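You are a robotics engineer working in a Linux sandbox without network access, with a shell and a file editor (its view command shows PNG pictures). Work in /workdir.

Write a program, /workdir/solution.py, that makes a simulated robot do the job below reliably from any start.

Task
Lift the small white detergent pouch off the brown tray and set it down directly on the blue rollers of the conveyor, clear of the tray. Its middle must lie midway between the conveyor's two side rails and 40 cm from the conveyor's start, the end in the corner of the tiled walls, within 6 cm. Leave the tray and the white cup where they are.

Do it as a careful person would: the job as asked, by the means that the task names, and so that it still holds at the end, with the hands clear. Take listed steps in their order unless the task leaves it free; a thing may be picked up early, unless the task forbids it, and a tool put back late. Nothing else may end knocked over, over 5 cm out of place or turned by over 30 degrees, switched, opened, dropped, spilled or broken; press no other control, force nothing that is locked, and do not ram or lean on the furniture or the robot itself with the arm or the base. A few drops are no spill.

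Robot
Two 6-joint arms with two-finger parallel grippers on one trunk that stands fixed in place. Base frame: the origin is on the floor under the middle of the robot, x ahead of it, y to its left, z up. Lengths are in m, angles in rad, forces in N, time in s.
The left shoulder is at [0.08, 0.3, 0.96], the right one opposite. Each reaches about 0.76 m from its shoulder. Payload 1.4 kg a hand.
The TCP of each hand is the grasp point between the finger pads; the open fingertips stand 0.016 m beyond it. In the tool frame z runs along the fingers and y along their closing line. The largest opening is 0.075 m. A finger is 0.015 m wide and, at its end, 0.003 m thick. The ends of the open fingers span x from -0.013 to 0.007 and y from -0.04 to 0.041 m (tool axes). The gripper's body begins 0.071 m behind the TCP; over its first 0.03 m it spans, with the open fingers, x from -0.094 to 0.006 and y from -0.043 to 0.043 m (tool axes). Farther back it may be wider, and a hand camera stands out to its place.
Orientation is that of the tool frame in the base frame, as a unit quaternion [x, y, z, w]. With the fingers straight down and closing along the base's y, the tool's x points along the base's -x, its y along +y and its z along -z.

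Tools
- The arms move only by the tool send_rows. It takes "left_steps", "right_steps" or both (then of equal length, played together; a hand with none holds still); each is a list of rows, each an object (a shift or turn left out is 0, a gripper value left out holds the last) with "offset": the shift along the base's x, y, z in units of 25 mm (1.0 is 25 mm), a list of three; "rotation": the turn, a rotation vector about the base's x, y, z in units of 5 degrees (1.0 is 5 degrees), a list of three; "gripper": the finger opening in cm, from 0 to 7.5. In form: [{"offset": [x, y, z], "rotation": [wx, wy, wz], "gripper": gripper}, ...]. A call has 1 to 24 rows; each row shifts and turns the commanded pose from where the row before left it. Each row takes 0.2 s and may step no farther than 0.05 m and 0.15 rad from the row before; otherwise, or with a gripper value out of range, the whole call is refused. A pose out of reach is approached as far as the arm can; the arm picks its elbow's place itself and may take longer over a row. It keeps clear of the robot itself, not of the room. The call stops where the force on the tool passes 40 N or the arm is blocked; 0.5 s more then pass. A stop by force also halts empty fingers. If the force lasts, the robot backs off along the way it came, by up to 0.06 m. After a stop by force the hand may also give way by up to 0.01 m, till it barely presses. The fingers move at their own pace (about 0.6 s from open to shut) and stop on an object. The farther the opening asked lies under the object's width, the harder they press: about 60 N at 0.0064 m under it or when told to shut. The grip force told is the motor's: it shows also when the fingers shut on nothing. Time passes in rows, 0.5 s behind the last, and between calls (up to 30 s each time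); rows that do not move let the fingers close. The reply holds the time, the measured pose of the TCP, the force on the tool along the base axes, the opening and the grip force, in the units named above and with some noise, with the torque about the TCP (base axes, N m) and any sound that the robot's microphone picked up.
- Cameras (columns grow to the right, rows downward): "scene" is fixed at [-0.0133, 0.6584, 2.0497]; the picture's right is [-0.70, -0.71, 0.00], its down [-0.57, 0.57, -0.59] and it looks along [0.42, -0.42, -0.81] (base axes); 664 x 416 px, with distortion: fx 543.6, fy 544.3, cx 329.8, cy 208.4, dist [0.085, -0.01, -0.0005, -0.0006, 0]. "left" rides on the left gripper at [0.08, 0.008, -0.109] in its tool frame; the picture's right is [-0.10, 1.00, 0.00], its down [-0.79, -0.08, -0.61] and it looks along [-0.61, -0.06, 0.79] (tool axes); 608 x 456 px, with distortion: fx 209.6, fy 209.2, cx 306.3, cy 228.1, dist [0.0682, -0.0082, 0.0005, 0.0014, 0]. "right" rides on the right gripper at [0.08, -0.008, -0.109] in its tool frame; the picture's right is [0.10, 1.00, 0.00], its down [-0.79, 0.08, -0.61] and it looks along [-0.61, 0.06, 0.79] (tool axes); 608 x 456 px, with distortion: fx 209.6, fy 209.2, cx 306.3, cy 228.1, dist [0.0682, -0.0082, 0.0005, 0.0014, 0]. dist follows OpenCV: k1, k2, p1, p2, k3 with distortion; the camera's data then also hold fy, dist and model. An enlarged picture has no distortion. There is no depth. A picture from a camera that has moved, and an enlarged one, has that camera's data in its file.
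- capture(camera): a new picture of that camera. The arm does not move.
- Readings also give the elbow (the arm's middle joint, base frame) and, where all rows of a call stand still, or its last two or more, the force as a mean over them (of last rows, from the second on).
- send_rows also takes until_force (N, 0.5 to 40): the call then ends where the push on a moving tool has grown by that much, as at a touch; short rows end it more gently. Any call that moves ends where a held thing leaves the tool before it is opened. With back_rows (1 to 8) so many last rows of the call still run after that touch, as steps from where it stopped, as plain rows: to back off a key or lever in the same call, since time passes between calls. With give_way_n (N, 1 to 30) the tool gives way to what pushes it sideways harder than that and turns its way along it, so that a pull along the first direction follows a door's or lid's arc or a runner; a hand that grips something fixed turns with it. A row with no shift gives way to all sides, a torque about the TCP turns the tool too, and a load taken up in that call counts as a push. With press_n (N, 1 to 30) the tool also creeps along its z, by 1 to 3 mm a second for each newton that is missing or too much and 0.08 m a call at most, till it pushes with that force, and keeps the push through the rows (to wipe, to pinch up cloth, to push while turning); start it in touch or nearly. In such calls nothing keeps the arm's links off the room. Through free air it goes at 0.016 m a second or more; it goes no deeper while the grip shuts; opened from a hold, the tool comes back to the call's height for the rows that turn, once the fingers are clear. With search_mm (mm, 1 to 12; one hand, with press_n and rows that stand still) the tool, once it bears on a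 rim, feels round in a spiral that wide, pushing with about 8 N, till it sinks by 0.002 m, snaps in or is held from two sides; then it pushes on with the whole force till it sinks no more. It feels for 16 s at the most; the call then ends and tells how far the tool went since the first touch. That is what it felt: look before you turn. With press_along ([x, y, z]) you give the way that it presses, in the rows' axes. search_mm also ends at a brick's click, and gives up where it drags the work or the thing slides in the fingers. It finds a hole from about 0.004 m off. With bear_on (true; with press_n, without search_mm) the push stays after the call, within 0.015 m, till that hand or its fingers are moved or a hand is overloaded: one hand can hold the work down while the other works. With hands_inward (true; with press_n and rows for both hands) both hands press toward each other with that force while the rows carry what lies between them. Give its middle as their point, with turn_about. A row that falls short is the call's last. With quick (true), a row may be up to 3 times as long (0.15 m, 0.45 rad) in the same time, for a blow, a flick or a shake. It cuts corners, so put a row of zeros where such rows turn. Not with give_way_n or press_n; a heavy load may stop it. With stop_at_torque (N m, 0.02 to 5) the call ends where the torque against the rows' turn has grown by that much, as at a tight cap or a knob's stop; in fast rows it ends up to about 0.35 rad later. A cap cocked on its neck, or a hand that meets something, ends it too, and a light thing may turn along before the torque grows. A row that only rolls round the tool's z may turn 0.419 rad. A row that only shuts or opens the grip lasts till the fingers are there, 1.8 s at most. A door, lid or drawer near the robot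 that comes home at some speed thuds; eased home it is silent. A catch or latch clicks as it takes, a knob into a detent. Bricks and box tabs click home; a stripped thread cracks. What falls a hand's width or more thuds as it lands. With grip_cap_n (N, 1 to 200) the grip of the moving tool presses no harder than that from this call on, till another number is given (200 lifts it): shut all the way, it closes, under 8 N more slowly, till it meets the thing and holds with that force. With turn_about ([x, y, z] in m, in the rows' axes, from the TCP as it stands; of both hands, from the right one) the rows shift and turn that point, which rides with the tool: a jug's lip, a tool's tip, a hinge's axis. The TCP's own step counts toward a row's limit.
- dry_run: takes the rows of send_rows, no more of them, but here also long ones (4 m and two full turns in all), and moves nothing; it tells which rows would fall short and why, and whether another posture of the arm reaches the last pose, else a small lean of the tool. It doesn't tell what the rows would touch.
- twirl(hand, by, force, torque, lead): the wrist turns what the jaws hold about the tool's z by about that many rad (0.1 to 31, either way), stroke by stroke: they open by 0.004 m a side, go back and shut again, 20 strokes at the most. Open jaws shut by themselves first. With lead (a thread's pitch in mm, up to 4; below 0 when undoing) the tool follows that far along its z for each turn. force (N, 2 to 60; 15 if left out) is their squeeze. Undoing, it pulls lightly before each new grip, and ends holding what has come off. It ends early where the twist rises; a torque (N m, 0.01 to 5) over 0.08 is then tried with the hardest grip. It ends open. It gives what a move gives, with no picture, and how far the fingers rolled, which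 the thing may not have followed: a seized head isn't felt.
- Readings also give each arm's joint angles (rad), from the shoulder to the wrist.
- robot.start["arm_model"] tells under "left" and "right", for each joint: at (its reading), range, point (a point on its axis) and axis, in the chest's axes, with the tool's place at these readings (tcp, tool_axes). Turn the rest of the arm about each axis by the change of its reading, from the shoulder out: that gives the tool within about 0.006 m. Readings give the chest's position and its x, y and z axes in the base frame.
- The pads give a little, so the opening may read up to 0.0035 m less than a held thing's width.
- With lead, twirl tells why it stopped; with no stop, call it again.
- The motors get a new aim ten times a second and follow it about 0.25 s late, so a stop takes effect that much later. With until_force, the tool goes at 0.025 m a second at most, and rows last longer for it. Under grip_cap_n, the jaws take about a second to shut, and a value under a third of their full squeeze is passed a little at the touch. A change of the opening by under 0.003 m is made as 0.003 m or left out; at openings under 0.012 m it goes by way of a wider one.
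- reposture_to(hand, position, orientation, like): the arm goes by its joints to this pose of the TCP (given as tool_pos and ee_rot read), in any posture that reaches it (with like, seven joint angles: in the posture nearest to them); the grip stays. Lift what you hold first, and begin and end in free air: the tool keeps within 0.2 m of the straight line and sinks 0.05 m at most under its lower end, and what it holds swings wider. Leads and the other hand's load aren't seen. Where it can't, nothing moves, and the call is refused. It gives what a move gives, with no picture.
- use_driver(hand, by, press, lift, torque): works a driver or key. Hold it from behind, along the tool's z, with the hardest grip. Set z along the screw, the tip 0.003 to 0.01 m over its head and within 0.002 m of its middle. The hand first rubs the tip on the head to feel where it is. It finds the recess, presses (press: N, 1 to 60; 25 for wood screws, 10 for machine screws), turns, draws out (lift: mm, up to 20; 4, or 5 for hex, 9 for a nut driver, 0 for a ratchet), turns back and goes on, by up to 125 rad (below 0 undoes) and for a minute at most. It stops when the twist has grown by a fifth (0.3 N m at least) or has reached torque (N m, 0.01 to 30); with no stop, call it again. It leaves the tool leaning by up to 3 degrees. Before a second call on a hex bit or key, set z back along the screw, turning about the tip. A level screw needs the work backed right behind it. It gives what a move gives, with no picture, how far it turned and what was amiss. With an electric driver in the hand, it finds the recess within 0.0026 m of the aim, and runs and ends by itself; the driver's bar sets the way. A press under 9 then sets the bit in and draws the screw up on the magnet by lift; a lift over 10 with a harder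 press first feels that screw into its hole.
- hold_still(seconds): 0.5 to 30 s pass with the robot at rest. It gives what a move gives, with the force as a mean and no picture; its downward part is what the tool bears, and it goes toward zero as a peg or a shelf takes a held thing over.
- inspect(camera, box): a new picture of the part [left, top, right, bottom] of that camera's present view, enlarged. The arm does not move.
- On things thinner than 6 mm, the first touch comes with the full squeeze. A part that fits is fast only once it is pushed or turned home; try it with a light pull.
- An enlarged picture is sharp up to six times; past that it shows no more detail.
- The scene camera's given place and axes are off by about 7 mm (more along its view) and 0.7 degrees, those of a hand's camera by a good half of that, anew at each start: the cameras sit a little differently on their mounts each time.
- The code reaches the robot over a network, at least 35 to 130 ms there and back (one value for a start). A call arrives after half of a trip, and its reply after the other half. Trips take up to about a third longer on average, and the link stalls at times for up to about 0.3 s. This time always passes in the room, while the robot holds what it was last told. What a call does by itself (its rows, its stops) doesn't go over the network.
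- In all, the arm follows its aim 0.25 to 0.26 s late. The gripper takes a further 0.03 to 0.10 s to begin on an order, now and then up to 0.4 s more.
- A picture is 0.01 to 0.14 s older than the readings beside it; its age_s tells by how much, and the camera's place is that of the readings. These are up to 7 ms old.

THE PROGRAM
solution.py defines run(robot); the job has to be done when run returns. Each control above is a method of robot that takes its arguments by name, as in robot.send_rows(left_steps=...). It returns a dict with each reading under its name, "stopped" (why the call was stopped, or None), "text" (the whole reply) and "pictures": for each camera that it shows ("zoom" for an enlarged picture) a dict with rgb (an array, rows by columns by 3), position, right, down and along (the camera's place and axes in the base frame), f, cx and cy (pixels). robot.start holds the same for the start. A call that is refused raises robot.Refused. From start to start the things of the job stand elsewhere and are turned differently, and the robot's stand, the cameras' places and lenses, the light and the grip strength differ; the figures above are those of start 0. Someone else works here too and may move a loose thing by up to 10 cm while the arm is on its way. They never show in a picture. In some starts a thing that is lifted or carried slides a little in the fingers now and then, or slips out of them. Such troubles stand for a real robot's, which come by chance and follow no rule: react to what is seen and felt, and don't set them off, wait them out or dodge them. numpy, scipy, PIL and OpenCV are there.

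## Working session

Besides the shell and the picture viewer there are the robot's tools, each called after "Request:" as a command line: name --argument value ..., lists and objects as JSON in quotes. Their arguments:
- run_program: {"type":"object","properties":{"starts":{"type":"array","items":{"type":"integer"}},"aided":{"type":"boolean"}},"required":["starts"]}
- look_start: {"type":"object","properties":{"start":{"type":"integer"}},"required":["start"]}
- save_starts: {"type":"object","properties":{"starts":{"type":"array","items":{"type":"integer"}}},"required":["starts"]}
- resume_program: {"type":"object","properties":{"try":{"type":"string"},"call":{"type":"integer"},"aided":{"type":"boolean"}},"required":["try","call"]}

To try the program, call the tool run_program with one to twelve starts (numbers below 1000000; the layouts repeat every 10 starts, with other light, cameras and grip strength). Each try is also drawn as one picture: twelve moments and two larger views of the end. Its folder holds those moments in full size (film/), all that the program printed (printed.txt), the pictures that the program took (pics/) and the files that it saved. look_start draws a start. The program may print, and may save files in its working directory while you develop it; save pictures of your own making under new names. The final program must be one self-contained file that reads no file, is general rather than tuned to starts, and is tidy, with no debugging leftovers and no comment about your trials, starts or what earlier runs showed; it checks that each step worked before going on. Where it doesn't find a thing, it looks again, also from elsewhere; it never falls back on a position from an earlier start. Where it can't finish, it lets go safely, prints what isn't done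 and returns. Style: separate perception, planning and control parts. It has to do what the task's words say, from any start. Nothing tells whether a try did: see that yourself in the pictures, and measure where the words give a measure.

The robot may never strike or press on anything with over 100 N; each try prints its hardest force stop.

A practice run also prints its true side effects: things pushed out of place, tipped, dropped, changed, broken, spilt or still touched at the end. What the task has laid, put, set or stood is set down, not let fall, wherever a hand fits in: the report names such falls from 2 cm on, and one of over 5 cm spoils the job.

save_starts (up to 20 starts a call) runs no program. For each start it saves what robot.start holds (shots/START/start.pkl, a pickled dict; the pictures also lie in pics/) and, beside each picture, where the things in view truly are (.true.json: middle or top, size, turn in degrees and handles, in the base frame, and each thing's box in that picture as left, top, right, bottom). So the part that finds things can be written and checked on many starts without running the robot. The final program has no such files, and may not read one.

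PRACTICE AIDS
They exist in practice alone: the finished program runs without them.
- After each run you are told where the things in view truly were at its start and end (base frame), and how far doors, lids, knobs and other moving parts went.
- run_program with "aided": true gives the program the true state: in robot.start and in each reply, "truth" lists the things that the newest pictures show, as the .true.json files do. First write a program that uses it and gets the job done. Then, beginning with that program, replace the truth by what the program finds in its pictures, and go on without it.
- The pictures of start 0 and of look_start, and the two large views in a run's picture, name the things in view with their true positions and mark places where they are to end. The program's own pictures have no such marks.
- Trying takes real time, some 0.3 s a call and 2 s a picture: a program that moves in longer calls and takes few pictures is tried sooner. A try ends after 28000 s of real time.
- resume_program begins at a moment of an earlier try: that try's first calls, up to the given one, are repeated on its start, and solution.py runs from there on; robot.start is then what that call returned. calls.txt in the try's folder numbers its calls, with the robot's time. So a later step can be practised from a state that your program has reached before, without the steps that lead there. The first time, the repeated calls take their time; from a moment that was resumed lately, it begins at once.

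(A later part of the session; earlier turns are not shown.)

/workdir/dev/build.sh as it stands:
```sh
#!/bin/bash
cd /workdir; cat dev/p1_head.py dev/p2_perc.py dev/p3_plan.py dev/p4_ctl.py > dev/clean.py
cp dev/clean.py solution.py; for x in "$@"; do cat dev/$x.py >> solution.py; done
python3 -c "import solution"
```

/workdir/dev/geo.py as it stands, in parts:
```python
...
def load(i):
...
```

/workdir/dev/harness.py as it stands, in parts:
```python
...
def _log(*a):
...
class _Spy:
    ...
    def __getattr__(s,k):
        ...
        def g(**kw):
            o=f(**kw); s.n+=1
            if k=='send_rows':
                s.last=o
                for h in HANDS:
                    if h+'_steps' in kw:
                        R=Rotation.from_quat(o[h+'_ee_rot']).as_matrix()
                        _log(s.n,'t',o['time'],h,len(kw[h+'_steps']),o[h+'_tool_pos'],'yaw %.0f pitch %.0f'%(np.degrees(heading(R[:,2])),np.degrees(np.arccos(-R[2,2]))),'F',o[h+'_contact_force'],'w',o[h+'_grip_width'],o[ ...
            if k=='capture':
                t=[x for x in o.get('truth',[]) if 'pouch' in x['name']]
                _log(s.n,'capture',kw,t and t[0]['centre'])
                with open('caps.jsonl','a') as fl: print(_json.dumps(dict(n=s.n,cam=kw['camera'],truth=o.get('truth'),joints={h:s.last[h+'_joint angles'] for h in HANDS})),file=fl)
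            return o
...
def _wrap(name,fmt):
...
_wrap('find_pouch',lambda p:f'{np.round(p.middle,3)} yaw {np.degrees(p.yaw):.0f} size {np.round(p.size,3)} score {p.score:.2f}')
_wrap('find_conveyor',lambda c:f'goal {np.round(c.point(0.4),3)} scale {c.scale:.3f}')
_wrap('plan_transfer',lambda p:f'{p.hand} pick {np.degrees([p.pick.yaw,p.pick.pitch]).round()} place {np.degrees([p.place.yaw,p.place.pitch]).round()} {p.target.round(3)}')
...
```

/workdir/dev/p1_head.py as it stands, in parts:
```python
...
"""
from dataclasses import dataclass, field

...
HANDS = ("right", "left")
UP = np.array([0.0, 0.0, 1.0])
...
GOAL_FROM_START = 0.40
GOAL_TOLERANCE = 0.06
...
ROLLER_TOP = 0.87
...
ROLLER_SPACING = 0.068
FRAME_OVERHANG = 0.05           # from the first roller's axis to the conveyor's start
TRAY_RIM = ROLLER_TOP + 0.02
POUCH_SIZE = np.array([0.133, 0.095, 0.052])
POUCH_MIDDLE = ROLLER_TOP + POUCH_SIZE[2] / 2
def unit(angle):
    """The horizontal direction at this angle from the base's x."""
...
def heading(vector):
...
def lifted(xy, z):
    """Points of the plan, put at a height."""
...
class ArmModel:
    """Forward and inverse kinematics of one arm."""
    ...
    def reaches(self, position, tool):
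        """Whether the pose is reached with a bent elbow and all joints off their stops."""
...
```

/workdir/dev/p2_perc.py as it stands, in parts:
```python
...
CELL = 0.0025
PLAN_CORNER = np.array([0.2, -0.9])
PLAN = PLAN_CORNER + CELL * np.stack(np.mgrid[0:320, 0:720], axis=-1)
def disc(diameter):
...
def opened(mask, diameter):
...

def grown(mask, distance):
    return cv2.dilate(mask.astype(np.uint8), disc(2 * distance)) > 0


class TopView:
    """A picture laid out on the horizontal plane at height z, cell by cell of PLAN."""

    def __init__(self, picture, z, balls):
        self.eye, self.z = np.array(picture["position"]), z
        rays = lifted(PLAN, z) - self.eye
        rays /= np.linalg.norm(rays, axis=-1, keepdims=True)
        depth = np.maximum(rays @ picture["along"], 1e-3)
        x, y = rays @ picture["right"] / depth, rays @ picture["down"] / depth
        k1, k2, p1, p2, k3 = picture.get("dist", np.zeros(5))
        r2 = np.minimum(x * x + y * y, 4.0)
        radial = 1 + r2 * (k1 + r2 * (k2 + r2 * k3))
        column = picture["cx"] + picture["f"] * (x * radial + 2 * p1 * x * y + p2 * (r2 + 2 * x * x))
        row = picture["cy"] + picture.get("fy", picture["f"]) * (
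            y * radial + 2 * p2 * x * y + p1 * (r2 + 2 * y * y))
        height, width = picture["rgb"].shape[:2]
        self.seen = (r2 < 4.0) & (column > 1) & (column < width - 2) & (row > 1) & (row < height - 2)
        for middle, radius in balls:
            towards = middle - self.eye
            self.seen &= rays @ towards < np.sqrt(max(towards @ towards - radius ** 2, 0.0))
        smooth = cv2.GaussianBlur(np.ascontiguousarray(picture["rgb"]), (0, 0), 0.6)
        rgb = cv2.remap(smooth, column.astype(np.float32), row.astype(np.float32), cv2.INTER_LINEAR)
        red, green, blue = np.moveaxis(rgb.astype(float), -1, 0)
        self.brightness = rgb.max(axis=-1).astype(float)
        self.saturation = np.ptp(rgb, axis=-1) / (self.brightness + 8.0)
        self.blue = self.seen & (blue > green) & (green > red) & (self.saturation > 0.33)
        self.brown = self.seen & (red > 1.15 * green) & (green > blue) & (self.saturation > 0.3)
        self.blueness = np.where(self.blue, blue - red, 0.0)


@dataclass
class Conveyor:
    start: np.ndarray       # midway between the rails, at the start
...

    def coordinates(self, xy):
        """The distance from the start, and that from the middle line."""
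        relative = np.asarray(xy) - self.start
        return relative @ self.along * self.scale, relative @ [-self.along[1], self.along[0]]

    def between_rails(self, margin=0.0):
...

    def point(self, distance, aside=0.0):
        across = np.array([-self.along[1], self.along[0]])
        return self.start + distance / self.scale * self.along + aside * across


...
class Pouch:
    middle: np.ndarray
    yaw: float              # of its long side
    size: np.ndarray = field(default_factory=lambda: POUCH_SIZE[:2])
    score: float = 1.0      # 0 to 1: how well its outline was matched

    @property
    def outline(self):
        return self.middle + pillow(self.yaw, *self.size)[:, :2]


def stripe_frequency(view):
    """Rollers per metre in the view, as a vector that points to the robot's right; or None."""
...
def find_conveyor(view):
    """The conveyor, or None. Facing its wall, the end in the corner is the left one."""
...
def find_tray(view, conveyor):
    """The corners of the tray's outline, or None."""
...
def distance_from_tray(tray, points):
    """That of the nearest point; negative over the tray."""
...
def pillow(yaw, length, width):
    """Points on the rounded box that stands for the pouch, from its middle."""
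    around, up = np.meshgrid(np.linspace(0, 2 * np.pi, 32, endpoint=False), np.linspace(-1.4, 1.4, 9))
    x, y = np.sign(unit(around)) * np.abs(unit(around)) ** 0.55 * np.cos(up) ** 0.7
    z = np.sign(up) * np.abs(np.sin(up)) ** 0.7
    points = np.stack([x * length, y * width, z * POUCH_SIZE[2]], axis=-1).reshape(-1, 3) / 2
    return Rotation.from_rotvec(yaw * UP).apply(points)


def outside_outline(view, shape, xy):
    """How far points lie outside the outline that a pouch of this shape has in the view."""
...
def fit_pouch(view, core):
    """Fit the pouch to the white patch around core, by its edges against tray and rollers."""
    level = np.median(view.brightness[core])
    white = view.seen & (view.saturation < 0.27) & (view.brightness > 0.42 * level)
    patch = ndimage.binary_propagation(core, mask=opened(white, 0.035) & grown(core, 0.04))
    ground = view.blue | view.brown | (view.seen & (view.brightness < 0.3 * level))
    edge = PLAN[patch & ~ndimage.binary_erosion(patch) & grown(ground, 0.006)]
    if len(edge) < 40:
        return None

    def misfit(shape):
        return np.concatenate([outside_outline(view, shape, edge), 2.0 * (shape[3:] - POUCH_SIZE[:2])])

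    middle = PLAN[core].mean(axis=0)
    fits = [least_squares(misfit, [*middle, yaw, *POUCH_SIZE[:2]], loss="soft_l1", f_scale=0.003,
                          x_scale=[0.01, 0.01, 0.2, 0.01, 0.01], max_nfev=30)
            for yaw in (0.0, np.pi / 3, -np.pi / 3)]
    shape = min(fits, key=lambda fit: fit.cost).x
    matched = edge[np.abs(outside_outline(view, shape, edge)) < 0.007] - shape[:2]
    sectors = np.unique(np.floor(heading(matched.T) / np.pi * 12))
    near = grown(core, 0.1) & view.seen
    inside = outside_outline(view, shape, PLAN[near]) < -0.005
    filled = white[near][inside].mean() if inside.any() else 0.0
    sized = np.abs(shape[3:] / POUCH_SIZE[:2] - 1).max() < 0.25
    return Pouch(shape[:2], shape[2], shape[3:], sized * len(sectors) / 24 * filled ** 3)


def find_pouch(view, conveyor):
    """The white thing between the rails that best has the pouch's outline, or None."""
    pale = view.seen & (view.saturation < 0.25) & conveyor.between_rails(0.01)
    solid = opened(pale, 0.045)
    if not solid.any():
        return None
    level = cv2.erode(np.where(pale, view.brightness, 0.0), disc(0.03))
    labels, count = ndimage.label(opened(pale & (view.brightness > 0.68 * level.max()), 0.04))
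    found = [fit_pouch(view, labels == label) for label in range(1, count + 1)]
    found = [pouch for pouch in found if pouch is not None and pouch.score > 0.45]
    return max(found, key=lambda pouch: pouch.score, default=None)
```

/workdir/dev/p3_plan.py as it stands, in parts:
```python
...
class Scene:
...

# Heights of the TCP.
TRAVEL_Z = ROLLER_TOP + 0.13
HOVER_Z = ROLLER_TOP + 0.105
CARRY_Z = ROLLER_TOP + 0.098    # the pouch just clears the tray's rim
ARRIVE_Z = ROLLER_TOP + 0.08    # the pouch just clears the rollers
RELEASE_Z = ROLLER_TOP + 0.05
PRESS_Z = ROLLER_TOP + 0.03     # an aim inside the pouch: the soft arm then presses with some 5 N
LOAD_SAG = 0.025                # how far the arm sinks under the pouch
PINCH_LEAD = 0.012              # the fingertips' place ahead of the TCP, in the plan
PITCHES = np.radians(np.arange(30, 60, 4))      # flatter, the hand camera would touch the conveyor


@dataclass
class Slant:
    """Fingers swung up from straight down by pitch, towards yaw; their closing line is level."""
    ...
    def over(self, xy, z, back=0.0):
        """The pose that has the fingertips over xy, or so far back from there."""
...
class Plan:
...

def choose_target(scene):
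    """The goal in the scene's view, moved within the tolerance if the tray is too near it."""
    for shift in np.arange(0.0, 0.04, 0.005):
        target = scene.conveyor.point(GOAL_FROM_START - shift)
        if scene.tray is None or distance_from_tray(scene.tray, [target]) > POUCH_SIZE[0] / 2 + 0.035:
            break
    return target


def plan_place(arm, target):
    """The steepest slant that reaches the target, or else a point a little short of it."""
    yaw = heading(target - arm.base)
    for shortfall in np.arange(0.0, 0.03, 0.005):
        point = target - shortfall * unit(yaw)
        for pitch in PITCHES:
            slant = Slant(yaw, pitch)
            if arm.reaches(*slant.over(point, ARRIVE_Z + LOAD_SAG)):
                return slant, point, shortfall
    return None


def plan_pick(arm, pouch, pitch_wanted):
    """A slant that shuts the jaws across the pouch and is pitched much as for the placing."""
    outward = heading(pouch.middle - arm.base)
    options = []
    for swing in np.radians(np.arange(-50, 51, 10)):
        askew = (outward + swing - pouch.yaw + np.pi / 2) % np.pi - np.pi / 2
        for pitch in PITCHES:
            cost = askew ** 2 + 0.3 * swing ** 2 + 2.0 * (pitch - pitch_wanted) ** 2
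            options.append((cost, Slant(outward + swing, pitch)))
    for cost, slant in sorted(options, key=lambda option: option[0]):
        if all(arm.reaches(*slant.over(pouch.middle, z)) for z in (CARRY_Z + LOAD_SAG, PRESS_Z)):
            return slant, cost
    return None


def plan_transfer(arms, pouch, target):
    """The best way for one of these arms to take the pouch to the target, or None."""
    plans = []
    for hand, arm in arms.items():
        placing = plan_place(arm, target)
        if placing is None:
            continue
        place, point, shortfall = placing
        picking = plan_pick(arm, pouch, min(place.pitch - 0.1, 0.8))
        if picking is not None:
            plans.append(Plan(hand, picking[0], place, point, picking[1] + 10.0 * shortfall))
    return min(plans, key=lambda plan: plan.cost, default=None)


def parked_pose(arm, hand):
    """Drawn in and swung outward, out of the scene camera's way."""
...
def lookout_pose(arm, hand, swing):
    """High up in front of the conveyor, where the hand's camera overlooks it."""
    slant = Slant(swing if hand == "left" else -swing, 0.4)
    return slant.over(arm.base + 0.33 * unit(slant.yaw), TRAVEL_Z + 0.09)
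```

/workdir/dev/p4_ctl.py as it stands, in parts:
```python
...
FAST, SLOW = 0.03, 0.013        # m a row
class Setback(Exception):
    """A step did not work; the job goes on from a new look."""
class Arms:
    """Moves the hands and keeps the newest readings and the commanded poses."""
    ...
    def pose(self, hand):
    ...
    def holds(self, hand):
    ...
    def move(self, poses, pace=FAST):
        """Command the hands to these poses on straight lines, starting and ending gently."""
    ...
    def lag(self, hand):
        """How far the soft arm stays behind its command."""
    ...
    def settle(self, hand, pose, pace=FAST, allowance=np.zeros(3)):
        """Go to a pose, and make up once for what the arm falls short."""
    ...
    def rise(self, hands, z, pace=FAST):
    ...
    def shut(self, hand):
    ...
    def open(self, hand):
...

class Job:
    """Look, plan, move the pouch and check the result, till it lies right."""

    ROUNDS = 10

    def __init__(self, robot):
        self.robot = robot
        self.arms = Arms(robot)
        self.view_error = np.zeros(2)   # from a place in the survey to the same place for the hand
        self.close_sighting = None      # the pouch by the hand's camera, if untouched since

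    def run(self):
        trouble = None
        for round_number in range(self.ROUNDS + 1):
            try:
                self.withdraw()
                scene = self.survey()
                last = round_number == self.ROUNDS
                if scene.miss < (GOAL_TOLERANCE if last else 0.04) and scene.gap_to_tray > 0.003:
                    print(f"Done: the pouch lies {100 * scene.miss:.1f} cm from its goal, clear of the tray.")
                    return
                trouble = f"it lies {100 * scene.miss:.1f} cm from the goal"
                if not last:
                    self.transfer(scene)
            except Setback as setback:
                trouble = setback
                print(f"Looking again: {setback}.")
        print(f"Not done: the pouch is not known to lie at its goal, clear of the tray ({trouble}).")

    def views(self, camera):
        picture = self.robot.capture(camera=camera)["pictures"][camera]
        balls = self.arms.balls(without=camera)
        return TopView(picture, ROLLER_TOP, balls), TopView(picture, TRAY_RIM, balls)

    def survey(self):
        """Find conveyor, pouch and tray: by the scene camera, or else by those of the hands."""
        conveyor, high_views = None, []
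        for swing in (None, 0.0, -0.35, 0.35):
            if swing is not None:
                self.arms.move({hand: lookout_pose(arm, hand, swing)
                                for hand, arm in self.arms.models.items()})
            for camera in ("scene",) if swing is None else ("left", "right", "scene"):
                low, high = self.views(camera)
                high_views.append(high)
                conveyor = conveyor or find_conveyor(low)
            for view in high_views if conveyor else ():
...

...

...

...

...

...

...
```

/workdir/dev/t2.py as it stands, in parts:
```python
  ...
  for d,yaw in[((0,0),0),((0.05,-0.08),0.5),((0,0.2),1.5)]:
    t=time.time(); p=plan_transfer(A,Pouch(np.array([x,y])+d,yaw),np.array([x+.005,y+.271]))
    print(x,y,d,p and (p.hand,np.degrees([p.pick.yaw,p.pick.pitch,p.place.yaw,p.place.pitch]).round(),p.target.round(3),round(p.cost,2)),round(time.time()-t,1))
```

View /workdir/dev/ROTa.png

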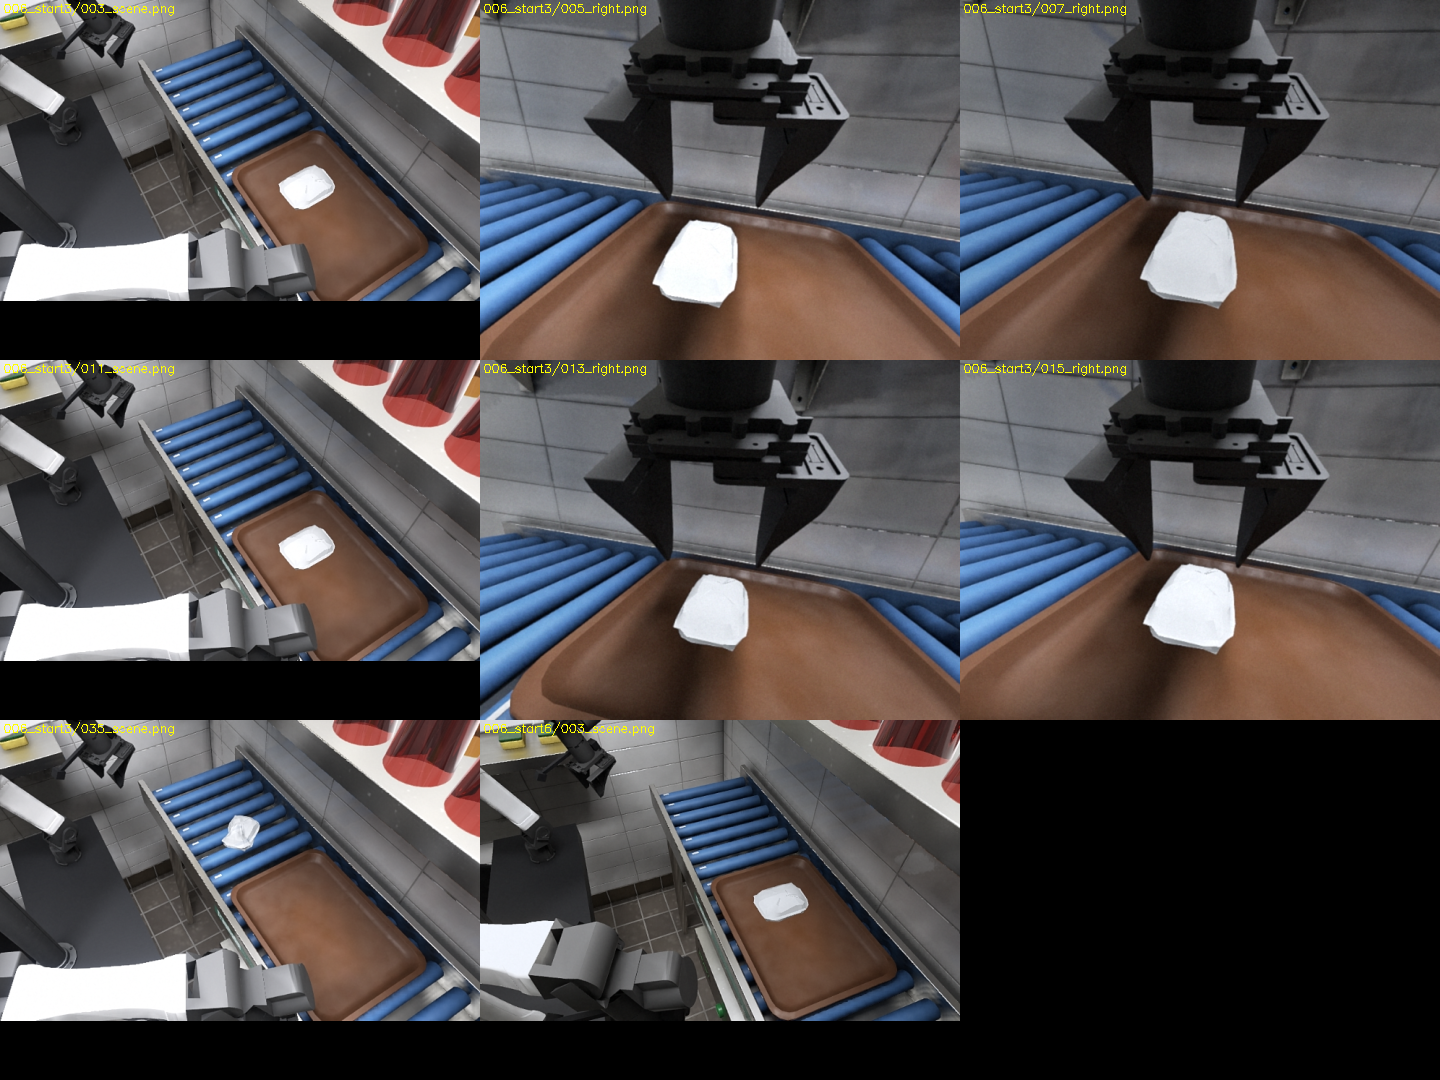

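```bash
cd /workdir; python3 - <<'EOF'
s=open('dev/p2_perc.py').read()
s=s.replace('''    score: float = 1.0      # 0 to 1: how well its outline was matched
''','''    score: float = 1.0      # 0 to 1: how well its outline was matched
    rise: float = 0.0       # how much higher than a pouch on the conveyor it lies for the hand
''')
s=s.replace('''    def coordinates(self, xy):''','''    @property
    def across(self):
        """The direction from the front rail to the back rail."""
        return np.array([-self.along[1], self.along[0]])

    def coordinates(self, xy):''')
s=s.replace("relative @ [-self.along[1], self.along[0]]","relative @ self.across")
s=s.replace('''    def point(self, distance, aside=0.0):
        across = np.array([-self.along[1], self.along[0]])
        return self.start + distance / self.scale * self.along + aside * across
''','''    def point(self, distance):
        """The point of the middle line at this distance from the start."""
        return self.start + distance / self.scale * self.along

    def true_shift(self, shift):
        """What a shift in the view really amounts to."""
        return shift + (self.scale - 1) * (shift @ self.along) * self.along
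''')
s=s.replace(".max() < 0.25\n",".max() < 0.4\n")
a=s.index('def find_pouch')
s=s[:a]+'''def find_pouch(view, conveyor, region):
    """The white thing in this region of the plan that best has the pouch's outline, or None."""
    pale = view.seen & (view.saturation < 0.25) & conveyor.between_rails(0.01) & grown(region, 0.06)
    level = cv2.erode(np.where(pale, view.brightness, 0.0), disc(0.035)).max()
    labels, count = ndimage.label(opened(pale & (view.brightness > 0.68 * level), 0.04))
    found = [fit_pouch(view, labels == label) for label in range(1, count + 1)]
    found = [pouch for pouch in found
             if pouch is not None and pouch.score > 0.45 and region[around(pouch.middle, 0.004)].any()]
    return max(found, key=lambda pouch: pouch.score, default=None)


def ranged(pouch, view, size):
    """A sighting moved along its ray till the pouch has its known size.

    The hand's camera is tilted by some degrees against its reading, but so are the fingers:
    direction and apparent breadth give the pouch's place for them whatever that tilt is.
    """
    ray = lifted(pouch.middle, POUCH_MIDDLE) - view.eye
    sideways = unit(heading(ray) + np.pi / 2)
    known, apparent = (np.ptp(pillow(pouch.yaw, *sides)[:, :2] @ sideways) for sides in (size, pouch.size))
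    middle = view.eye + np.clip(known / apparent, 0.85, 1.18) * ray
    return Pouch(middle[:2], pouch.yaw, size, pouch.score, middle[2] - POUCH_MIDDLE)


'''
s=s.replace('''class TopView:''','''def around(xy, radius):
    return np.linalg.norm(PLAN - xy, axis=-1) < radius


def inside(polygon):
    corners = np.round((polygon - PLAN_CORNER) / CELL)[..., ::-1].astype(np.int32)
    return cv2.fillConvexPoly(np.zeros(PLAN.shape[:2], np.uint8), corners, 1) > 0


class TopView:''')
s=s.replace('''    around, up = np.meshgrid(''','''    turn, up = np.meshgrid(''').replace("np.sign(unit(around)) * np.abs(unit(around))","np.sign(unit(turn)) * np.abs(unit(turn))")
s=s.replace('''    inside = outside_outline(view, shape, PLAN[near]) < -0.005
    filled = white[near][inside].mean() if inside.any() else 0.0''','''    within = outside_outline(view, shape, PLAN[near]) < -0.005
    filled = white[near][within].mean() if within.any() else 0.0''')
s=s.replace('''def grown(mask, distance):
    return cv2.dilate(mask.astype(np.uint8), disc(2 * distance)) > 0''','''def grown(mask, distance):
    return cv2.distanceTransform((~mask).astype(np.uint8), cv2.DIST_L2, 5) * CELL <= distance''')
open('dev/p2_perc.py','w').write(s)

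s=open('dev/p3_plan.py').read()
a=s.index('# Heights of the TCP.'); b=s.index('@dataclass\nclass Slant')
s=s[:a]+'''# Heights of the TCP.
TRAVEL_Z = ROLLER_TOP + 0.135
HOVER_Z = ROLLER_TOP + 0.105
PINCH_Z = ROLLER_TOP + 0.052    # about where the jaws come to rest on the pouch
PRESS_DEPTH = 0.02              # the soft arm, aimed so much deeper, presses with some 6 N
RIM_LIFT = 0.043                # above the pinch: the pouch just clears the tray's rim
ROLLER_LIFT = 0.028             # above the pinch: it just clears the rollers
LOAD_SAG = 0.025                # how far the arm sinks under the pouch
PINCH_LEAD = 0.012              # the fingertips' place ahead of the TCP, in the plan
PITCHES = np.radians(np.arange(30, 61, 3))      # flatter, the hand's camera would touch the conveyor


'''+s[b:]
a=s.index('def choose_target'); b=s.index('def plan_pick')
s=s[:a]+'''def choose_target(scene):
    """Where to lay the pouch, in the scene's view.

    The rollers turn freely, so the pouch only stays put between two of them: aim near
    the gap next to the goal, or near the next best one if the tray is in the way.
    """
    gaps = FRAME_OVERHANG + ROLLER_SPACING * (np.arange(20) + 0.5)
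    targets = [scene.conveyor.point(gap + 0.3 * (GOAL_FROM_START - gap))
               for gap in sorted(gaps, key=lambda gap: abs(gap - GOAL_FROM_START))[:2]]
    if scene.tray is not None and distance_from_tray(scene.tray, targets[:1]) < POUCH_SIZE[0] / 2 + 0.02:
        return max(targets, key=lambda target: distance_from_tray(scene.tray, [target]))
    return targets[0]


def plan_place(arm, target, across):
    """The steepest slant that reaches the target, or else a point a little short of it."""
    for shortfall in np.arange(0.0, 0.046, 0.005):
        point = target - shortfall * across
        slants = [Slant(heading(point - arm.base), pitch) for pitch in PITCHES]
        height = PINCH_Z + ROLLER_LIFT + LOAD_SAG
        if arm.reaches(*slants[-1].over(point, height)):
            return next(slant for slant in slants if arm.reaches(*slant.over(point, height))), point
    return None


'''+s[b:]
s=s.replace("for z in (CARRY_Z + LOAD_SAG, PRESS_Z)):","for z in (TRAVEL_Z, PINCH_Z - PRESS_DEPTH)):")
s=s.replace("def plan_transfer(arms, pouch, target):","def plan_transfer(arms, pouch, target, across):").replace("plan_place(arm, target)\n        if placing","plan_place(arm, target, across)\n        if placing")
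s=s.replace("place, point, shortfall = placing","place, point = placing")
s=s.replace('''            plans.append(Plan(hand, picking[0], place, point, picking[1] + 10.0 * shortfall))''','''            pick, cost = picking
            plans.append(Plan(hand, pick, place, point, cost + 10.0 * np.linalg.norm(point - target)))''')
s=s.replace("TRAVEL_Z + 0.09","TRAVEL_Z + 0.085")
open('dev/p3_plan.py','w').write(s)

s=open('dev/p4_ctl.py').read()
a=s.index('class Job:')
s=s[:a]+'''class Job:
    """Look, plan, move the pouch and check the result, till it lies right."""

    ROUNDS = 10

    def __init__(self, robot):
        self.robot = robot
        self.arms = Arms(robot)
        self.whereabouts = np.zeros(PLAN.shape[:2], bool)   # where, off the tray, the pouch may have got to
        self.view_error = np.zeros(2)   # from a place in the survey to the same place for the hand
        self.close_sighting = None      # where the hand's camera saw the pouch, if that was a surprise

    def run(self):
        trouble = None
        for rounds_left in range(self.ROUNDS, -1, -1):
            try:
                self.withdraw()
                scene = self.survey()
                if scene.miss < (0.04 if rounds_left else GOAL_TOLERANCE) and scene.gap_to_tray > 0.003:
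                    print(f"Done: the pouch lies {100 * scene.miss:.1f} cm from its goal, clear of the tray.")
                    return
                trouble = f"it lies {100 * scene.miss:.1f} cm from the goal"
                if rounds_left:
                    self.transfer(scene)
            except Setback as setback:
                trouble = setback
                print(f"Looking again: {setback}.")
        print(f"Not done: the pouch is not known to lie at its goal, clear of the tray ({trouble}).")

    def views(self, camera):
        """A new picture, laid out at the height of the rollers and at that of the tray's rim."""
        picture = self.robot.capture(camera=camera)["pictures"][camera]
        balls = self.arms.balls(without=camera)
        return TopView(picture, ROLLER_TOP, balls), TopView(picture, TRAY_RIM, balls)

    def survey(self):
        """Find conveyor, tray and pouch: by the scene camera, or else by those of the hands."""
        conveyor, high_views = None, []
        for swing in (None, 0.0, -0.35, 0.35):
            if swing is not None:
                self.arms.move({hand: lookout_pose(arm, hand, swing)
                                for hand, arm in self.arms.models.items()})
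            for camera in ("scene",) if swing is None else ("left", "right", "scene"):
                low, high = self.views(camera)
                high_views.append(high)
                conveyor = conveyor or find_conveyor(low)
            for view in high_views if conveyor else ():
                tray = find_tray(view, conveyor)
                region = self.whereabouts if tray is None else self.whereabouts | grown(inside(tray), 0.03)
                pouch = find_pouch(view, conveyor, region)
                if pouch is not None:
                    self.whereabouts |= around(pouch.middle, 0.14)
                    return Scene(conveyor, pouch, tray)
        raise Setback(f"the {'pouch' if conveyor else 'conveyor'} is not to be seen")

    def transfer(self, scene):
        """One go at taking the pouch from where the scene has it to the goal."""
        if self.close_sighting is not None and np.linalg.norm(self.close_sighting - scene.pouch.middle) < 0.07:
            self.view_error = self.close_sighting - scene.pouch.middle
        self.close_sighting = None
        expected = replace(scene.pouch, middle=scene.pouch.middle + self.view_error)
        way = scene.conveyor.true_shift(choose_target(scene) - scene.pouch.middle)
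        plan = self.plan(self.arms.models, expected, way, scene.conveyor)

        pouch = self.approach(plan, expected, scene.conveyor)
        if np.linalg.norm(pouch.middle - expected.middle) > 0.018:
            self.close_sighting = pouch.middle
            raise Setback("the pouch is not where it was seen")
        self.view_error = pouch.middle - scene.pouch.middle
        plan = self.plan({plan.hand: self.arms.models[plan.hand]}, pouch, way, scene.conveyor)

        pinch_z = self.pinch(plan, pouch)
        for share in np.linspace(0.0, 1.0, 6):
            self.whereabouts |= around(scene.pouch.middle + share * way, 0.14)
        self.carry(plan, pouch, pinch_z)
        self.set_down(plan.hand, plan.place.over(plan.target, pinch_z))

    @staticmethod
    def plan(models, pouch, way, conveyor):
        plan = plan_transfer(models, pouch, pouch.middle + way, conveyor.across)
        if plan is None:
            raise Setback("no hand reaches both the pouch and the goal")
        return plan

    def approach(self, plan, expected, conveyor):
        """Close in on the pouch by the hand's camera; returns the last sighting."""
        pouch = expected
        for z, back in ((TRAVEL_Z + 0.005, 0.05), (HOVER_Z, 0.015)):
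            self.arms.move({plan.hand: plan.pick.over(pouch.middle, z + max(pouch.rise, 0.0), back)})
            view = self.views(plan.hand)[1]
            sighting = find_pouch(view, conveyor, around(pouch.middle, 0.14))
            if sighting is None:
                raise Setback("the hand's camera does not see the pouch")
            pouch = ranged(sighting, view, expected.size)
            if np.linalg.norm(pouch.middle - expected.middle) > 0.05:
                break
        return pouch

    def pinch(self, plan, pouch):
        """Press the open jaws onto the pouch and shut them; returns the height they did so at."""
        hand, likely_z = plan.hand, PINCH_Z + pouch.rise
        self.arms.settle(hand, plan.pick.over(pouch.middle, likely_z + 0.045))
        position, tool = self.arms.aim[hand]
        for extra in (0.0, 0.008, 0.016):
            self.arms.move({hand: (lifted(position[:2], likely_z - PRESS_DEPTH - extra), tool)}, SLOW)
            if -self.arms.lag(hand)[2] > 0.7 * PRESS_DEPTH:
                break
        self.arms.shut(hand)
        self.check_hold(hand)
        return self.arms.pose(hand)[0][2]

    def check_hold(self, hand):
        if not self.arms.holds(hand):
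            raise Setback("the pouch is not in the jaws")

    def carry(self, plan, pouch, pinch_z):
        """Lift the pouch just over the tray's rim and take it to the target."""
        hand = plan.hand
        position, tool = plan.pick.over(pouch.middle, pinch_z + RIM_LIFT)
        self.arms.move({hand: (position + LOAD_SAG * UP + 0.01 * lifted(unit(plan.pick.yaw), 0.0), tool)}, SLOW)
        self.check_hold(hand)
        way = plan.target - pouch.middle
        high_share = max(0.0, 1 - 0.03 / np.linalg.norm(way))
        for share, lift in ((high_share / 3, RIM_LIFT), (high_share * 2 / 3, RIM_LIFT),
                            (high_share, RIM_LIFT), (1.0, ROLLER_LIFT)):
            slant = Slant(plan.pick.yaw + share * (plan.place.yaw - plan.pick.yaw),
                          plan.pick.pitch + min(1.0, 1.3 * share) * (plan.place.pitch - plan.pick.pitch))
            position, tool = slant.over(pouch.middle + share * way, pinch_z + lift)
            self.arms.move({hand: (position + self.arms.lag(hand) * [0.5, 0.5, 1.0], tool)}, 1.5 * SLOW)
            self.check_hold(hand)

    def set_down(self, hand, pose):
        """Lower the pouch till the arm no longer sags under it, and let go."""
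        position, tool = pose
        for extra in np.arange(0.004, 0.04, 0.007):
            self.arms.move({hand: (position - extra * UP, tool)}, SLOW)
            if self.arms.lag(hand)[2] < -0.002:
                break
        self.arms.open(hand)

    def withdraw(self):
        """Put down what is still held, go straight up, and park both arms."""
        for hand in HANDS:
            if self.arms.holds(hand):
                position, tool = self.arms.pose(hand)
                self.set_down(hand, (lifted(position[:2], PINCH_Z + 0.01), tool))
            self.arms.open(hand)
        self.arms.rise(HANDS, TRAVEL_Z, 1.5 * SLOW)
        self.arms.move({hand: parked_pose(arm, hand) for hand, arm in self.arms.models.items()})


def run(robot):
    Job(robot).run()
'''
open('dev/p4_ctl.py','w').write(s)
s=open('dev/p1_head.py').read().replace("import dataclass, field","import dataclass, field, replace"); open('dev/p1_head.py','w').write(s)
s=open('dev/harness.py').read().replace("_wrap('find_conveyor'","_wrap('ranged',lambda p:f'{np.round(p.middle,3)} rise {p.rise:.3f}')\n_wrap('find_conveyor'")
s=s.replace("                s.last=o\n","                s.last=o\n                if 'truth' in o and o['right_finger_force']>3 and len(kw.get('right_steps',[]))>1:\n                    t=[x for x in s.r.capture(camera='right')['truth'] if 'pouch' in x['name']]; _log('      held',t and t[0]['centre'])\n")
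open('dev/harness.py','w').write(s)
s=open('dev/t2.py').read().replace("np.array([x+.005,y+.271]))","np.array([x+.005,y+.255]),np.array([1.,0]))"); open('dev/t2.py','w').write(s)
EOF
dev/build.sh harness; cd dev; python3 t2.py| sed 's/np.float64//g;s/array//g' | grep '(0, 0)'
cat > t3.py <<'EOF'
import pickle,json
from clean import *
import clean
for i in (0,1,6,8,10,11,16,17):
    s=pickle.load(open(f'/workdir/shots/{i}/start.pkl','rb'))
    balls=sum((ArmModel(s,h).balls(s[h+'_joint angles']) for h in HANDS),[])
    cv=find_conveyor(TopView(s['pictures']['scene'],ROLLER_TOP,balls)); v=TopView(s['pictures']['scene'],TRAY_RIM,balls)
    p=find_pouch(v,cv,PLAN[...,1]<-0.45); print(i,'cup as pouch',p and (p.middle.round(3),p.size.round(3),round(p.score,2)))
EOF
python3 t3.py
```

```text
0.58 -0.15 (0, 0) ('right', ([ 6., 45., 38., 54.]), ([0.585, 0.105]), (0.02)) 0.6
0.53 -0.15 (0, 0) ('right', ([ 8., 39., 40., 45.]), ([0.535, 0.105]), (0.03)) 0.3
0.53 -0.2 (0, 0) ('right', ([ 2., 30., 37., 36.]), ([0.535, 0.055]), (0.01)) 0.4
0.53 -0.1 (0, 0) ('right', ([ 3., 45., 44., 51.]), ([0.535, 0.155]), (0.04)) 0.2
0.63 -0.15 (0, 0) ('right', ([ 5., 45., 35., 60.]), ([0.63 , 0.105]), (0.07)) 0.6
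0 cup as pouch None
1 cup as pouch None
6 cup as pouch None
8 cup as pouch None
10 cup as pouch None
11 cup as pouch None
16 cup as pouch None
17 cup as pouch None
```

Request:
run_program --starts '[6,15,10]' --aided true

```text
start 6: the program ran to its end; ended at 49 s after 35 calls; force stops 0; side effects: none; picture: runs/007_start6/film.png
truly, at the start (base frame, m): small detergent pouch middle [0.63, -0.151, 0.899], turned -180.0 degrees; start of the tray conveyor top [0.635, 0.22, 0.87], turned -90.0 degrees; conveyor start button middle [0.404, -0.29, 0.735], slid to -0.0 (shut 0.0, open 0.004); conveyor stop button middle [0.404, -0.37, 0.735], slid to -0.0 (shut 0.0, open 0.004); conveyor roller 12 middle [0.635, -0.278, 0.849], turned to 0.0 degrees (shut 0.0, open 360.0); conveyor roller 4 middle [0.635, 0.266, 0.849], turned to 0.0 degrees (shut 0.0, open 360.0); conveyor roller 3 middle [0.635, 0.334, 0.849], turned to 0.0 degrees (shut 0.0, open 360.0); conveyor roller 13 middle [0.635, -0.346, 0.849], turned to 0.0 degrees (shut 0.0, open 360.0); canteen tray middle [0.63, -0.21, 0.88], turned -90.0 degrees; conveyor roller 11 middle [0.635, -0.21, 0.849], turned to 0.0 degrees (shut 0.0, open 360.0); conveyor roller 5 middle [0.635, 0.198, 0.849], turned to 0.0 degrees (shut 0.0, open 360.0); conveyor roller 2 middle [0.635, 0.402, 0.849], turned to 0.0 degrees (shut 0.0, open 360.0); conveyor roller 14 middle [0.635, -0.414, 0.849], turned to 0.0 degrees (shut 0.0, open 360.0); coffee cup middle [0.514, -0.55, 0.905], turned -180.0 degrees; conveyor roller 10 middle [0.635, -0.142, 0.849], turned to 0.0 degrees (shut 0.0, open 360.0); conveyor roller 6 middle [0.635, 0.13, 0.849], turned to 0.0 degrees (shut 0.0, open 360.0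)
truly, at the end (base frame, m): small detergent pouch middle [0.631, 0.1, 0.894]; start of the tray conveyor top [0.635, 0.22, 0.87], turned -90.0 degrees; tray sponge middle [0.17, 0.66, 1.066], turned 90.0 degrees; conveyor stop button middle [0.404, -0.37, 0.735], slid to -0.0 (shut 0.0, open 0.004); conveyor start button middle [0.404, -0.29, 0.735], slid to -0.0 (shut 0.0, open 0.004); coffee cup middle [0.514, -0.55, 0.905], turned -180.0 degrees; tray sponge middle [0.06, 0.66, 1.066], turned 90.0 degrees; conveyor roller 14 middle [0.635, -0.414, 0.849], turned to 0.0 degrees (shut 0.0, open 360.0); conveyor roller 2 middle [0.635, 0.402, 0.849], turned to 0.0 degrees (shut 0.0, open 360.0); conveyor roller 13 middle [0.635, -0.346, 0.849], turned to -0.2 degrees (shut 0.0, open 360.0); conveyor roller 3 middle [0.635, 0.334, 0.849], turned to 0.0 degrees (shut 0.0, open 360.0); conveyor roller 15 middle [0.635, -0.482, 0.849], turned to 0.0 degrees (shut 0.0, open 360.0); conveyor roller 1 middle [0.635, 0.47, 0.849], turned to 0.0 degrees (shut 0.0, open 360.0); conveyor roller 12 middle [0.635, -0.278, 0.849], turned to -0.2 degrees (shut 0.0, open 360.0); conveyor roller 4 middle [0.635, 0.266, 0.849], turned to 0.0 degrees (shut 0.0, open 360.0); canteen tray middle [0.63, -0.21, 0.88], turned -90.0 degrees
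truly, parts that move: conveyor start button slides from 0 (shut) to 4 (open) mm: -0 at the start, -0 to -0 on the way, -0 at the end; conveyor stop button slides from 0 (shut) to 4 (open) mm: -0 at the start, -0 to -0 on the way, -0 at the end; conveyor roller 12 turns from 0 (shut) to 360 (open) degrees: 0 at the start, -0.2 to 0 on the way, -0.2 at the end; conveyor roller 4 turns from 0 (shut) to 360 (open) degrees: 0 at the start, 0 to 0 on the way, 0 at the end; conveyor roller 3 turns from 0 (shut) to 360 (open) degrees: 0 at the start, 0 to 0 on the way, 0 at the end; conveyor roller 13 turns from 0 (shut) to 360 (open) degrees: 0 at the start, -0.2 to 0 on the way, -0.2 at the end; conveyor roller 11 turns from 0 (shut) to 360 (open) degrees: 0 at the start, -0.2 to 0 on the way, -0.2 at the end; conveyor roller 5 turns from 0 (shut) to 360 (open) degrees: 0 at the start, 0 to 0 on the way, 0 at the end
Looking again: the pouch is not where it was seen.
Done: the pouch lies 2.1 cm from its goal, clear of the tray.

start 15: the program ran to its end; ended at 34 s after 28 calls; force stops 0; side effects: none; picture: runs/007_start15/film.png
truly, at the start (base frame, m): small detergent pouch middle [0.53, -0.101, 0.899], turned -180.0 degrees; start of the tray conveyor top [0.535, 0.27, 0.87], turned -90.0 degrees; conveyor roller 4 middle [0.535, 0.316, 0.849], turned to 0.0 degrees (shut 0.0, open 360.0); conveyor roller 5 middle [0.535, 0.248, 0.849], turned to 0.0 degrees (shut 0.0, open 360.0); conveyor stop button middle [0.304, -0.32, 0.735], slid to -0.0 (shut 0.0, open 0.004); conveyor start button middle [0.304, -0.24, 0.735], slid to -0.0 (shut 0.0, open 0.004); conveyor roller 3 middle [0.535, 0.384, 0.849], turned to 0.0 degrees (shut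 0.0, open 360.0); conveyor roller 6 middle [0.535, 0.18, 0.849], turned to 0.0 degrees (shut 0.0, open 360.0); conveyor roller 2 middle [0.535, 0.452, 0.849], turned to 0.0 degrees (shut 0.0, open 360.0); conveyor roller 13 middle [0.535, -0.296, 0.849], turned to 0.0 degrees (shut 0.0, open 360.0); conveyor roller 7 middle [0.535, 0.112, 0.849], turned to 0.0 degrees (shut 0.0, open 360.0); conveyor roller 14 middle [0.535, -0.364, 0.849], turned to 0.0 degrees (shut 0.0, open 360.0); conveyor roller 12 middle [0.535, -0.228, 0.849], turned to 0.0 degrees (shut 0.0, open 360.0); canteen tray middle [0.53, -0.16, 0.88], turned -90.0 degrees; conveyor roller 1 middle [0.535, 0.52, 0.849], turned to 0.0 degrees (shut 0.0, open 360.0); conveyor roller 15 middle [0.535, -0.432, 0.849], turned to 0.0 degrees (shut 0.0, open 360.0)
truly, at the end (base frame, m): small detergent pouch middle [0.543, 0.158, 0.893]; start of the tray conveyor top [0.535, 0.27, 0.87], turned -90.0 degrees; conveyor stop button middle [0.304, -0.32, 0.735], slid to -0.0 (shut 0.0, open 0.004); conveyor start button middle [0.304, -0.24, 0.735], slid to -0.0 (shut 0.0, open 0.004); conveyor roller 3 middle [0.535, 0.384, 0.849], turned to 0.0 degrees (shut 0.0, open 360.0); conveyor roller 14 middle [0.535, -0.364, 0.849], turned to 0.0 degrees (shut 0.0, open 360.0); conveyor roller 15 middle [0.535, -0.432, 0.849], turned to 0.0 degrees (shut 0.0, open 360.0); conveyor roller 2 middle [0.535, 0.452, 0.849], turned to 0.0 degrees (shut 0.0, open 360.0); conveyor roller 4 middle [0.535, 0.316, 0.849], turned to 0.0 degrees (shut 0.0, open 360.0); conveyor roller 13 middle [0.535, -0.296, 0.849], turned to -15.0 degrees (shut 0.0, open 360.0); conveyor roller 16 middle [0.535, -0.5, 0.849], turned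 to -0.0 degrees (shut 0.0, open 360.0); conveyor roller 1 middle [0.535, 0.52, 0.849], turned to 0.0 degrees (shut 0.0, open 360.0); conveyor roller 5 middle [0.535, 0.248, 0.849], turned to 0.0 degrees (shut 0.0, open 360.0); conveyor roller 12 middle [0.535, -0.228, 0.849], turned to -15.0 degrees (shut 0.0, open 360.0); conveyor roller 17 middle [0.535, -0.568, 0.849], turned to 0.0 degrees (shut 0.0, open 360.0); canteen tray middle [0.53, -0.155, 0.879], turned -90.0 degrees
truly, parts that move: conveyor roller 4 turns from 0 (shut) to 360 (open) degrees: 0 at the start, 0 to 0 on the way, 0 at the end; conveyor roller 5 turns from 0 (shut) to 360 (open) degrees: 0 at the start, 0 to 0 on the way, 0 at the end; conveyor stop button slides from 0 (shut) to 4 (open) mm: -0 at the start, -0 to -0 on the way, -0 at the end; conveyor start button slides from 0 (shut) to 4 (open) mm: -0 at the start, -0 to -0 on the way, -0 at the end; conveyor roller 3 turns from 0 (shut) to 360 (open) degrees: 0 at the start, 0 to 0 on the way, 0 at the end; conveyor roller 6 turns from 0 (shut) to 360 (open) degrees: 0 at the start, -11.1 to 0 on the way, -8.5 at the end; conveyor roller 2 turns from 0 (shut) to 360 (open) degrees: 0 at the start, 0 to 0 on the way, 0 at the end; conveyor roller 13 turns from 0 (shut) to 360 (open) degrees: 0 at the start, -15 to 0 on the way, -15 at the end
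Done: the pouch lies 1.9 cm from its goal, clear of the tray.

start 10: the program ran to its end; ended at 66 s after 48 calls; force stops 0; side effects: none; picture: runs/007_start10/film.png
truly, at the start (base frame, m): small detergent pouch middle [0.58, -0.151, 0.899], turned -180.0 degrees; start of the tray conveyor top [0.585, 0.22, 0.87], turned -90.0 degrees; conveyor start button middle [0.354, -0.29, 0.735], slid to -0.0 (shut 0.0, open 0.004); conveyor stop button middle [0.354, -0.37, 0.735], slid to -0.0 (shut 0.0, open 0.004); conveyor roller 12 middle [0.585, -0.278, 0.849], turned to 0.0 degrees (shut 0.0, open 360.0); conveyor roller 4 middle [0.585, 0.266, 0.849], turned to 0.0 degrees (shut 0.0, open 360.0); conveyor roller 3 middle [0.585, 0.334, 0.849], turned to 0.0 degrees (shut 0.0, open 360.0); conveyor roller 13 middle [0.585, -0.346, 0.849], turned to 0.0 degrees (shut 0.0, open 360.0); canteen tray middle [0.58, -0.21, 0.88], turned -90.0 degrees; conveyor roller 5 middle [0.585, 0.198, 0.849], turned to 0.0 degrees (shut 0.0, open 360.0); conveyor roller 2 middle [0.585, 0.402, 0.849], turned to 0.0 degrees (shut 0.0, open 360.0); conveyor roller 14 middle [0.585, -0.414, 0.849], turned to 0.0 degrees (shut 0.0, open 360.0); coffee cup middle [0.495, -0.55, 0.905], turned -180.0 degrees; conveyor roller 6 middle [0.585, 0.13, 0.849], turned to 0.0 degrees (shut 0.0, open 360.0); conveyor roller 1 middle [0.585, 0.47, 0.849], turned to 0.0 degrees (shut 0.0, open 360.0); conveyor roller 15 middle [0.585, -0.482, 0.849], turned to 0.0 degrees (shut 0.0, open 360.0)
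truly, at the end (base frame, m): small detergent pouch middle [0.574, 0.105, 0.893]; start of the tray conveyor top [0.585, 0.22, 0.87], turned -90.0 degrees; conveyor stop button middle [0.354, -0.37, 0.735], slid to -0.0 (shut 0.0, open 0.004); conveyor start button middle [0.354, -0.29, 0.735], slid to -0.0 (shut 0.0, open 0.004); coffee cup middle [0.495, -0.55, 0.905], turned -180.0 degrees; tray sponge middle [0.12, 0.66, 1.066], turned 90.0 degrees; conveyor roller 14 middle [0.585, -0.414, 0.849], turned to 0.0 degrees (shut 0.0, open 360.0); conveyor roller 2 middle [0.585, 0.402, 0.849], turned to 0.0 degrees (shut 0.0, open 360.0); conveyor roller 13 middle [0.585, -0.346, 0.849], turned to 15.0 degrees (shut 0.0, open 360.0); conveyor roller 3 middle [0.585, 0.334, 0.849], turned to 0.0 degrees (shut 0.0, open 360.0); conveyor roller 15 middle [0.585, -0.482, 0.849], turned to 0.0 degrees (shut 0.0, open 360.0); conveyor roller 1 middle [0.585, 0.47, 0.849], turned to 0.0 degrees (shut 0.0, open 360.0); conveyor roller 4 middle [0.585, 0.266, 0.849], turned to 0.0 degrees (shut 0.0, open 360.0); conveyor roller 12 middle [0.585, -0.278, 0.849], turned to 15.0 degrees (shut 0.0, open 360.0); canteen tray middle [0.58, -0.215, 0.879], turned -90.0 degrees; conveyor roller 16 middle [0.585, -0.55, 0.849], turned to -0.0 degrees (shut 0.0, open 360.0)
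truly, parts that move: conveyor start button slides from 0 (shut) to 4 (open) mm: -0 at the start, -0 to -0 on the way, -0 at the end; conveyor stop button slides from 0 (shut) to 4 (open) mm: -0 at the start, -0 to -0 on the way, -0 at the end; conveyor roller 12 turns from 0 (shut) to 360 (open) degrees: 0 at the start, 0 to 15 on the way, 15 at the end; conveyor roller 4 turns from 0 (shut) to 360 (open) degrees: 0 at the start, 0 to 0 on the way, 0 at the end; conveyor roller 3 turns from 0 (shut) to 360 (open) degrees: 0 at the start, 0 to 0 on the way, 0 at the end; conveyor roller 13 turns from 0 (shut) to 360 (open) degrees: 0 at the start, 0 to 15 on the way, 15 at the end; conveyor roller 5 turns from 0 (shut) to 360 (open) degrees: 0 at the start, 0 to 0 on the way, 0 at the end; conveyor roller 2 turns from 0 (shut) to 360 (open) degrees: 0 at the start, 0 to 0 on the way, 0 at the end
Looking again: stopped in row 5 (right hand): the held thing left the tool; the commanded pose is now the measured one.
Done: the pouch lies 1.8 cm from its goal, clear of the tray.
```

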